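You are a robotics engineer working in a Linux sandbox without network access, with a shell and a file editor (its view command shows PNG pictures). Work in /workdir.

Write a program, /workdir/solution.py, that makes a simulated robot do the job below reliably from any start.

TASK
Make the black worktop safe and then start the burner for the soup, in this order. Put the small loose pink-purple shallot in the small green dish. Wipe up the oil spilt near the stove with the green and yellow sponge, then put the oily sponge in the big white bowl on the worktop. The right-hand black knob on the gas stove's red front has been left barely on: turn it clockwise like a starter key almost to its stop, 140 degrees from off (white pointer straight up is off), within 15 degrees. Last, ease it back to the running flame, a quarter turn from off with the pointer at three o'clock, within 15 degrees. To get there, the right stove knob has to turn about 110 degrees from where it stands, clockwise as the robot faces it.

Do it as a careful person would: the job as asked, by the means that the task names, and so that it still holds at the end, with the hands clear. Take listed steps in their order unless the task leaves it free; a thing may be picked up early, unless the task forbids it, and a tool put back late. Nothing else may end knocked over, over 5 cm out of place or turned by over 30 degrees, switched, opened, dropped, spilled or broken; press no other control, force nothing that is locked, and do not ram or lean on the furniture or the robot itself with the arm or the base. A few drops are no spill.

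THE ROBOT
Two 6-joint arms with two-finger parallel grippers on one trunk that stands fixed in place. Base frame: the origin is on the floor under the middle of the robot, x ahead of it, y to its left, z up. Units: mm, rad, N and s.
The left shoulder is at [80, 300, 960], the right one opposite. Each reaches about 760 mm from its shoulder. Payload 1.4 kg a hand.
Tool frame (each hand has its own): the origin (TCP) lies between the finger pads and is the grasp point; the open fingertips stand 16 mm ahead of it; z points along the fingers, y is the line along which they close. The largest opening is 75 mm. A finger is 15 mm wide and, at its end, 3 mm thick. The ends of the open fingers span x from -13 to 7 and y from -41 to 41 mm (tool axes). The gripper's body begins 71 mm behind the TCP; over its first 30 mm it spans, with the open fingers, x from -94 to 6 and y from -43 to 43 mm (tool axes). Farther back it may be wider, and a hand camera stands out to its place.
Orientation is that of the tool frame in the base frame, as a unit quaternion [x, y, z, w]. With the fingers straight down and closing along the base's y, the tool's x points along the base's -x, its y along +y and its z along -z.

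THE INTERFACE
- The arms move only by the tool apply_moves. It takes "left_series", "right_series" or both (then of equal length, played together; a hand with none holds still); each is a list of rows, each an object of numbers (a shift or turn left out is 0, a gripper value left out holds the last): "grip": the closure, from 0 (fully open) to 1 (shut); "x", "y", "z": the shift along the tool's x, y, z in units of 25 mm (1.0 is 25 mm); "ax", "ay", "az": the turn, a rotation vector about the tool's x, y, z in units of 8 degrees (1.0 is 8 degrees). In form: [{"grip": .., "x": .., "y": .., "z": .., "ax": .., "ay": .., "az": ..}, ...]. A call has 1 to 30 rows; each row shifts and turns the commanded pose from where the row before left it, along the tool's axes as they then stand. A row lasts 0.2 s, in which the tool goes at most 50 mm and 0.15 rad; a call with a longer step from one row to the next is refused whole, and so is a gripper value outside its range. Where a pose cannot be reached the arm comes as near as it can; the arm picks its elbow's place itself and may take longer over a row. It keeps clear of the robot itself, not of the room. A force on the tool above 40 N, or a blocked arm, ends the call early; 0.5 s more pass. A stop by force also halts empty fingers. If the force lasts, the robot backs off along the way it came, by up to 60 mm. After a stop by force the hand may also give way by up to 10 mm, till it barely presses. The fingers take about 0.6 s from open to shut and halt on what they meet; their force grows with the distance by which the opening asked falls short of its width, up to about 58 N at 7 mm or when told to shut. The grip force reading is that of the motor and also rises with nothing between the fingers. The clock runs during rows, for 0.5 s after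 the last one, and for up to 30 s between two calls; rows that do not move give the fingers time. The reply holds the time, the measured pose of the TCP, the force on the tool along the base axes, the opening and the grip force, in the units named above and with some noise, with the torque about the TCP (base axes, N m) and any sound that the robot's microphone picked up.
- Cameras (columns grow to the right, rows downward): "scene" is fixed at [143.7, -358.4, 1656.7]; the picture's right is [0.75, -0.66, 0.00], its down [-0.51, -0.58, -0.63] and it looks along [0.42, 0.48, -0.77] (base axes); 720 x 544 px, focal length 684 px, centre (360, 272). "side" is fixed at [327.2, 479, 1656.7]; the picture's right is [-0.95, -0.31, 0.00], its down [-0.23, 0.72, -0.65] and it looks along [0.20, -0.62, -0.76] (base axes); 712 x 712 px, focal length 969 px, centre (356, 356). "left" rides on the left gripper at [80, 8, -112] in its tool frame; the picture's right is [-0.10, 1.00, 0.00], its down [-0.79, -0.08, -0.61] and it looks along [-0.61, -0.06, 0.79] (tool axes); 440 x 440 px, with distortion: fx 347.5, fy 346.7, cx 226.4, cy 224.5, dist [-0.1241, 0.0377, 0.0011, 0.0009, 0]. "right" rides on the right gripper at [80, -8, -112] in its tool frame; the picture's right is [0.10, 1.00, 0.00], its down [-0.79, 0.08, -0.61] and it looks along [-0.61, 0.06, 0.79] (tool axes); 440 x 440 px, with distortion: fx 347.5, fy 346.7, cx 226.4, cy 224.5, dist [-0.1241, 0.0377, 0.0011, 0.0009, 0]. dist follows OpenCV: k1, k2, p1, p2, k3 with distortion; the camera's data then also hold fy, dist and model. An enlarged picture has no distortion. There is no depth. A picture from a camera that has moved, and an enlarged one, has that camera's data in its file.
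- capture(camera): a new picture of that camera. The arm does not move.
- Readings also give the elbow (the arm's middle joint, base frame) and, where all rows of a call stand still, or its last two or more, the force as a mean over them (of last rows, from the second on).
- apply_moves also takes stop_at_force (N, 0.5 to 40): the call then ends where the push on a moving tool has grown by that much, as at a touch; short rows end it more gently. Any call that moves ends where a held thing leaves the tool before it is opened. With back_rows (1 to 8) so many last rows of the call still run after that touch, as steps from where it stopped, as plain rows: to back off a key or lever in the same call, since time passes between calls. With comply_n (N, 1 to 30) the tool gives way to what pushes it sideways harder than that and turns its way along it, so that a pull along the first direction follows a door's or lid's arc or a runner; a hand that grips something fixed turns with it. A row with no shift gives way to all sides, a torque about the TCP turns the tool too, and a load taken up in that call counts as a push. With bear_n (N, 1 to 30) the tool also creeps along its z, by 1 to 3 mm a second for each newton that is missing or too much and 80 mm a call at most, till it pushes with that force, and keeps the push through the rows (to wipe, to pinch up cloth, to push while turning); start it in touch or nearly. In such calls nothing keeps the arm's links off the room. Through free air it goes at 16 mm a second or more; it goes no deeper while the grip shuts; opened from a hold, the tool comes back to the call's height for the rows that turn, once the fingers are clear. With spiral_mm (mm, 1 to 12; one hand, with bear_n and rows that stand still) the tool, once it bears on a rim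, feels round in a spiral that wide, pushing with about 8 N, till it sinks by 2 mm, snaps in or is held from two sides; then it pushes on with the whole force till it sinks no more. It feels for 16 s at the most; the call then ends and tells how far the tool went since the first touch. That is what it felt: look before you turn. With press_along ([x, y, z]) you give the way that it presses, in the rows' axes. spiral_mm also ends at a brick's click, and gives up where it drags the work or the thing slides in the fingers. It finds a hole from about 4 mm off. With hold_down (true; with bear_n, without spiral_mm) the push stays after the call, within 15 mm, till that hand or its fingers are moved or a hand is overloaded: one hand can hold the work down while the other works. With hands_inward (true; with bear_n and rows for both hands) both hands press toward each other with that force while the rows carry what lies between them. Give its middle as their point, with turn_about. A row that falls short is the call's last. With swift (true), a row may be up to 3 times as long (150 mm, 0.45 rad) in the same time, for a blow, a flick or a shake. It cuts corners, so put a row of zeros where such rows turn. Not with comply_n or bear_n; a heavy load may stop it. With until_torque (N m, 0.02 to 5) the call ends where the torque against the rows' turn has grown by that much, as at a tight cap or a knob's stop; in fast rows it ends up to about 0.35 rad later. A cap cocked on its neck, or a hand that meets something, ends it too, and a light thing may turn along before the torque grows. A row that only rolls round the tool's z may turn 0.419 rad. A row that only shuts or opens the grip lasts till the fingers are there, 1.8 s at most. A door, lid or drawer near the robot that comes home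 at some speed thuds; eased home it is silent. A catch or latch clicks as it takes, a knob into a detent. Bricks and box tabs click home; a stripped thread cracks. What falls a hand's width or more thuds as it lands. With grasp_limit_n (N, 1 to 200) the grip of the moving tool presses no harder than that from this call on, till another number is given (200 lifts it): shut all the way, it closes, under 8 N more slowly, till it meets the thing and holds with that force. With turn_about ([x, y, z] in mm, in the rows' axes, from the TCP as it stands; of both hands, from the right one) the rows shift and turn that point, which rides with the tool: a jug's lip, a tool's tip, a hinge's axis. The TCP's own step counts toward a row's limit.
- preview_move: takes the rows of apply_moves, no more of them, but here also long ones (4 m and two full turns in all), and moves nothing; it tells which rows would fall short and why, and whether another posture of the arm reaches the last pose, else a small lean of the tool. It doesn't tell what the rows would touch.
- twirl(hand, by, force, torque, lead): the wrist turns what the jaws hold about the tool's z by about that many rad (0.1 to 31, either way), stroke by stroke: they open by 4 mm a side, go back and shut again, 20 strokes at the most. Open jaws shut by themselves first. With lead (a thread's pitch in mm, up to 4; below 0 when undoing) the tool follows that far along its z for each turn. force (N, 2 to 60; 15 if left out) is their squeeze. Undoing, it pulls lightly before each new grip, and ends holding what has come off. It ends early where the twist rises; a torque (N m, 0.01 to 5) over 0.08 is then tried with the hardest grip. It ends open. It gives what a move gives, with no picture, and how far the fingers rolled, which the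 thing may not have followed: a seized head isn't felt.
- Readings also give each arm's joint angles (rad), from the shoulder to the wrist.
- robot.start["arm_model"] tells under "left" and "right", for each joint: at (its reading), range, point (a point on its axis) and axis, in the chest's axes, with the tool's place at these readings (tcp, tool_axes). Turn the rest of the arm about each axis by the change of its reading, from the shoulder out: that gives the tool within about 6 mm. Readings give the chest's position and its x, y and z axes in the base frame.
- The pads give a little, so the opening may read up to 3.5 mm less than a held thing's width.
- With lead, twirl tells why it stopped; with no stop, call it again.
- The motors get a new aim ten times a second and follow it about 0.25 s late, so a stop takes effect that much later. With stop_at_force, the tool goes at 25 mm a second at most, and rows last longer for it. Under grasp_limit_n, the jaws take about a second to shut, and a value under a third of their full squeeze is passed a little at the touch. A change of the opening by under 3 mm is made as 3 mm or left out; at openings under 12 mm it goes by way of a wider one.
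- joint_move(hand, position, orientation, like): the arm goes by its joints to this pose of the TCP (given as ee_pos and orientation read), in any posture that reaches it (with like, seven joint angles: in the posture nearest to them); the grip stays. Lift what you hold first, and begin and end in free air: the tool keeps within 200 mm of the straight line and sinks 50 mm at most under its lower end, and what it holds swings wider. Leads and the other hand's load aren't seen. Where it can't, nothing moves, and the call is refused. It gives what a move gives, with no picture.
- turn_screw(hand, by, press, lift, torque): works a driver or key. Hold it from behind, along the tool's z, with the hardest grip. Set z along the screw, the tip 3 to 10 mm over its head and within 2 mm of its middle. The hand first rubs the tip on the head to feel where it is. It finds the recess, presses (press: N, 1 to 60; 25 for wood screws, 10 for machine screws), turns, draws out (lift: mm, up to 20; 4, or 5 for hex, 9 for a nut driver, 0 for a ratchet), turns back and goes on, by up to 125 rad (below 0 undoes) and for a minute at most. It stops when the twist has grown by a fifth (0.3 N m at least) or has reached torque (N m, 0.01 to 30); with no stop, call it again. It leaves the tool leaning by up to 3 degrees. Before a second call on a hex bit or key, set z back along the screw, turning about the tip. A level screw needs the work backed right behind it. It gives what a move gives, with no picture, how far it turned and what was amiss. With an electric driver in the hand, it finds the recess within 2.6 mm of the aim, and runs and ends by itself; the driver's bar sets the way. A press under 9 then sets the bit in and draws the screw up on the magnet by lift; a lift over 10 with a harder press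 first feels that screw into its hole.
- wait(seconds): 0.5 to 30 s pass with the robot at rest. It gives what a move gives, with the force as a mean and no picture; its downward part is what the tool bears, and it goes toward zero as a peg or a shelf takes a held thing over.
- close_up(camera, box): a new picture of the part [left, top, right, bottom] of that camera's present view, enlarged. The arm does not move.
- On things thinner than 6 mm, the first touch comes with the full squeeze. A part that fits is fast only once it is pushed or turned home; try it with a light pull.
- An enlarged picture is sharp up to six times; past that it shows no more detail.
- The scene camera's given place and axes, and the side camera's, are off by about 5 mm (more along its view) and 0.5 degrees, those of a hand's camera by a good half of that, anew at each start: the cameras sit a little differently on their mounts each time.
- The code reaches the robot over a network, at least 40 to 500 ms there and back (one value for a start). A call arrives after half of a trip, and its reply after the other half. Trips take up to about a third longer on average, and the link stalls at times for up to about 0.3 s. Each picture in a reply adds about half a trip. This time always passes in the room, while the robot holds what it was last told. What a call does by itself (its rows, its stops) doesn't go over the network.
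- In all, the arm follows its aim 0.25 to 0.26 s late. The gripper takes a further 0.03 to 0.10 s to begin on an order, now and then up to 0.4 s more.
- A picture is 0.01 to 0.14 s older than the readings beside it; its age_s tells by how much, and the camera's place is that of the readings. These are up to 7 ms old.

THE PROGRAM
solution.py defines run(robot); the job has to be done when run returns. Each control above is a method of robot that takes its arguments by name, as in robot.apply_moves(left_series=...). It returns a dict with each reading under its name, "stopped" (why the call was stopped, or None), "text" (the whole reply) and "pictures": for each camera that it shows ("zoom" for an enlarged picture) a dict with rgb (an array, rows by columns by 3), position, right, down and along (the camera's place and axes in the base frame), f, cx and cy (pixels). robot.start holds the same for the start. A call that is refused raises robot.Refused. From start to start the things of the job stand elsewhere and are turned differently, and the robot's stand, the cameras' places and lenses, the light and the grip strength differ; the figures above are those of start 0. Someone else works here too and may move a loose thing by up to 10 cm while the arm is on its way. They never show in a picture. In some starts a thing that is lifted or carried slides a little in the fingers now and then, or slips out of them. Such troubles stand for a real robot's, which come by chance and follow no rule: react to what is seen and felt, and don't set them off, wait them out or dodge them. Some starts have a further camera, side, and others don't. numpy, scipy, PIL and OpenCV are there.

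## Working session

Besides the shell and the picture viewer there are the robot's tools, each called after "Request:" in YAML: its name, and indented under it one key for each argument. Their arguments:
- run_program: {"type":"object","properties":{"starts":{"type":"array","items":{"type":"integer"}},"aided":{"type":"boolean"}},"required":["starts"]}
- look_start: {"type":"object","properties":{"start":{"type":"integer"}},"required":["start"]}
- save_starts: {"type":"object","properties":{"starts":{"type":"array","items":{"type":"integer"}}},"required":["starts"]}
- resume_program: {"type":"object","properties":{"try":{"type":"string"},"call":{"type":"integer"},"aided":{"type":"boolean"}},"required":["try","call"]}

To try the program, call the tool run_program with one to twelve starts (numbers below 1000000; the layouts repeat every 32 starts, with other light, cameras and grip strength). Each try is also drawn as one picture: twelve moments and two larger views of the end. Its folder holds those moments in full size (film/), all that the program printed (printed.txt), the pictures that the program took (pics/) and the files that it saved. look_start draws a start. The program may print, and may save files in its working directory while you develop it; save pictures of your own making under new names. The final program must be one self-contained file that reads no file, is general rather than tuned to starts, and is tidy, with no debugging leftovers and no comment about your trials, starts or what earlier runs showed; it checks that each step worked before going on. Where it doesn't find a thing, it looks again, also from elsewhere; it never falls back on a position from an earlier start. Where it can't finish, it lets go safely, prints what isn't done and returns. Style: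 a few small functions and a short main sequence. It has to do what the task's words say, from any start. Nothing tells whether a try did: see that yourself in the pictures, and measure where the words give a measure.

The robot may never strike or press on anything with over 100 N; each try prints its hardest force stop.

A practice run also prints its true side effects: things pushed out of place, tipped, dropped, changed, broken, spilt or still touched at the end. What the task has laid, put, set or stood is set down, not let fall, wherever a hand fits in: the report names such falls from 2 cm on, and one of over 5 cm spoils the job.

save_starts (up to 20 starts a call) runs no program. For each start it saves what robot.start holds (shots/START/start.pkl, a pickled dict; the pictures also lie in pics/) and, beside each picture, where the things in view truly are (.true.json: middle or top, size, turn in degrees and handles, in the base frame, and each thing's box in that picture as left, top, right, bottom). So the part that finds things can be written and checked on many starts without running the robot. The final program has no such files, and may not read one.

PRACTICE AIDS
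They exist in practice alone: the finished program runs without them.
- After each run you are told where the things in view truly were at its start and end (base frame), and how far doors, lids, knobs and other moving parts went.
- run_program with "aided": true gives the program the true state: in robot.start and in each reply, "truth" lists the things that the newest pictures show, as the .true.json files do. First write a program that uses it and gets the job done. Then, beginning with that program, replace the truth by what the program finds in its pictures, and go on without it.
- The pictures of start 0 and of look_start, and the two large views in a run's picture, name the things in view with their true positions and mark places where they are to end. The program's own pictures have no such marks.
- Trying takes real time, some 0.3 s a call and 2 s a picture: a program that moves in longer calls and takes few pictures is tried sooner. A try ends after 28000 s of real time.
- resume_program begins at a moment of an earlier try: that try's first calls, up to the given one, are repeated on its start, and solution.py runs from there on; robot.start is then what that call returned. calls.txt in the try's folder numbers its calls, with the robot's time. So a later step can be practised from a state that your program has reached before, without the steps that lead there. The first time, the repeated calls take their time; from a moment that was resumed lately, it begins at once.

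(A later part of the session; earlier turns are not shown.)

View /workdir/dev/oil029.png

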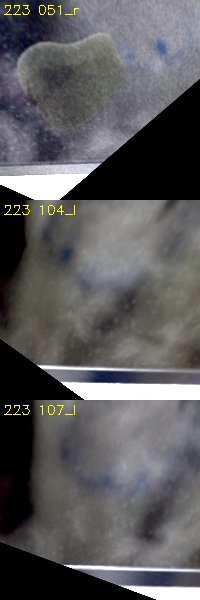

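View /workdir/dev/ends030.png

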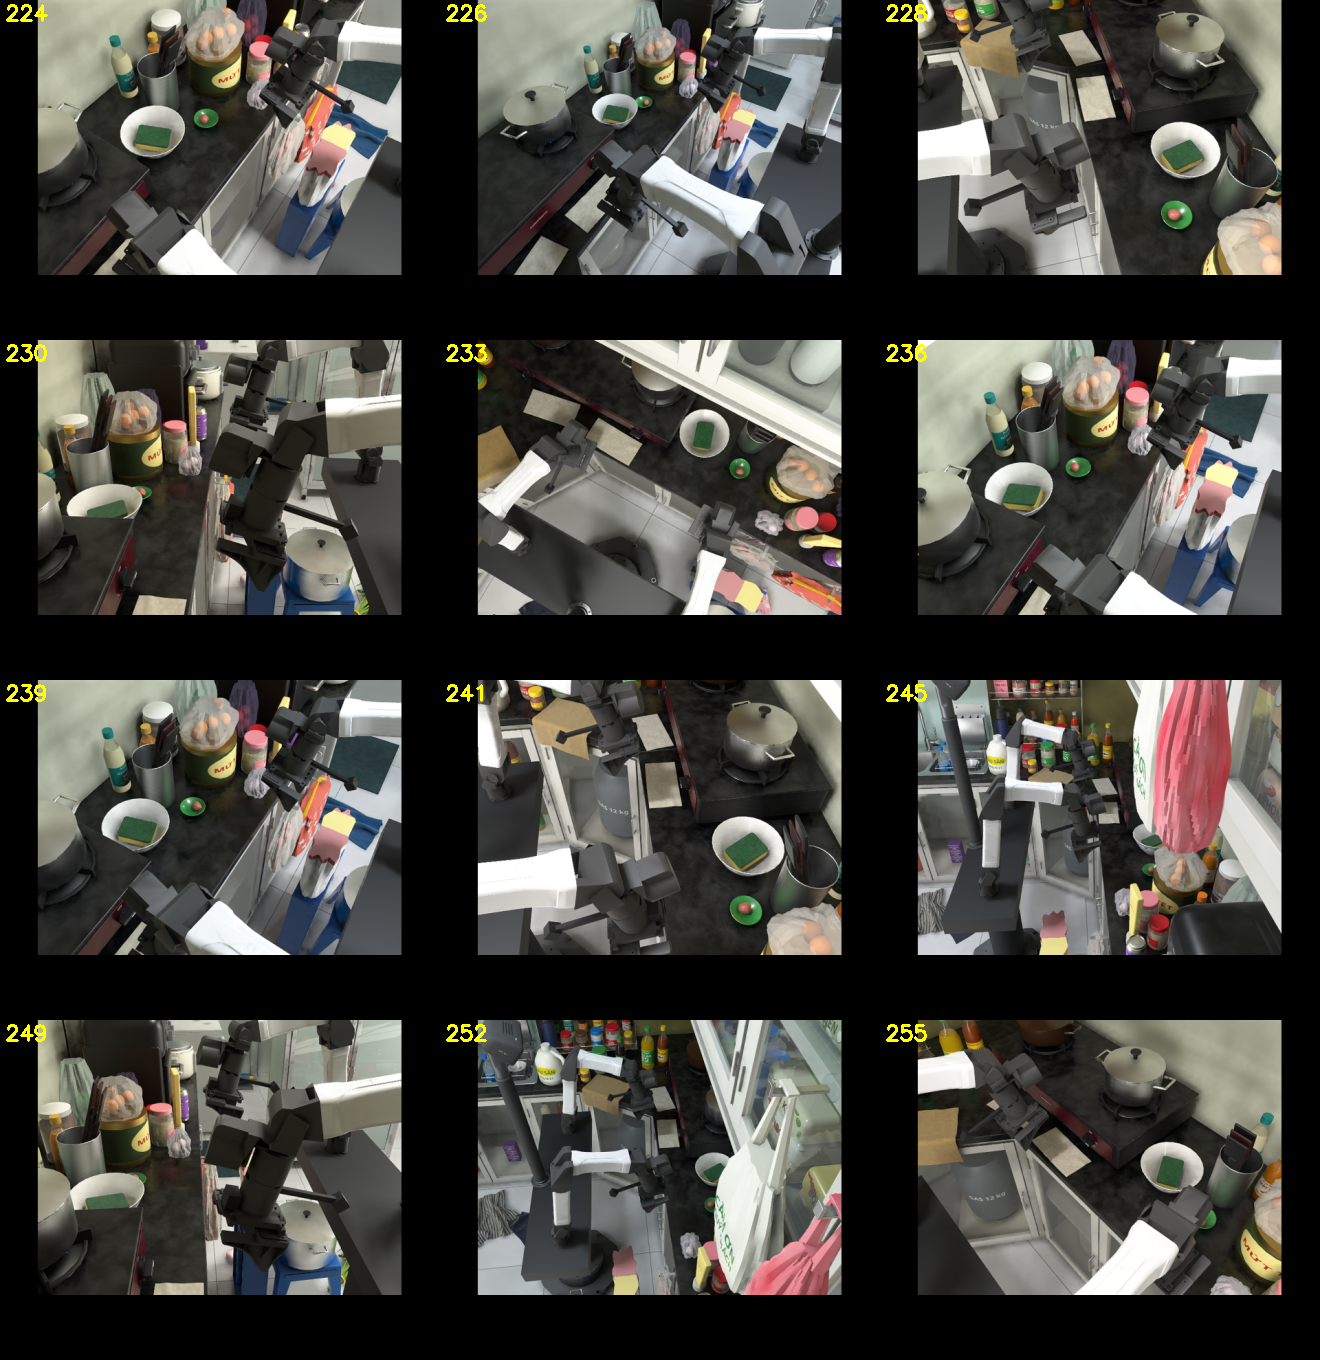

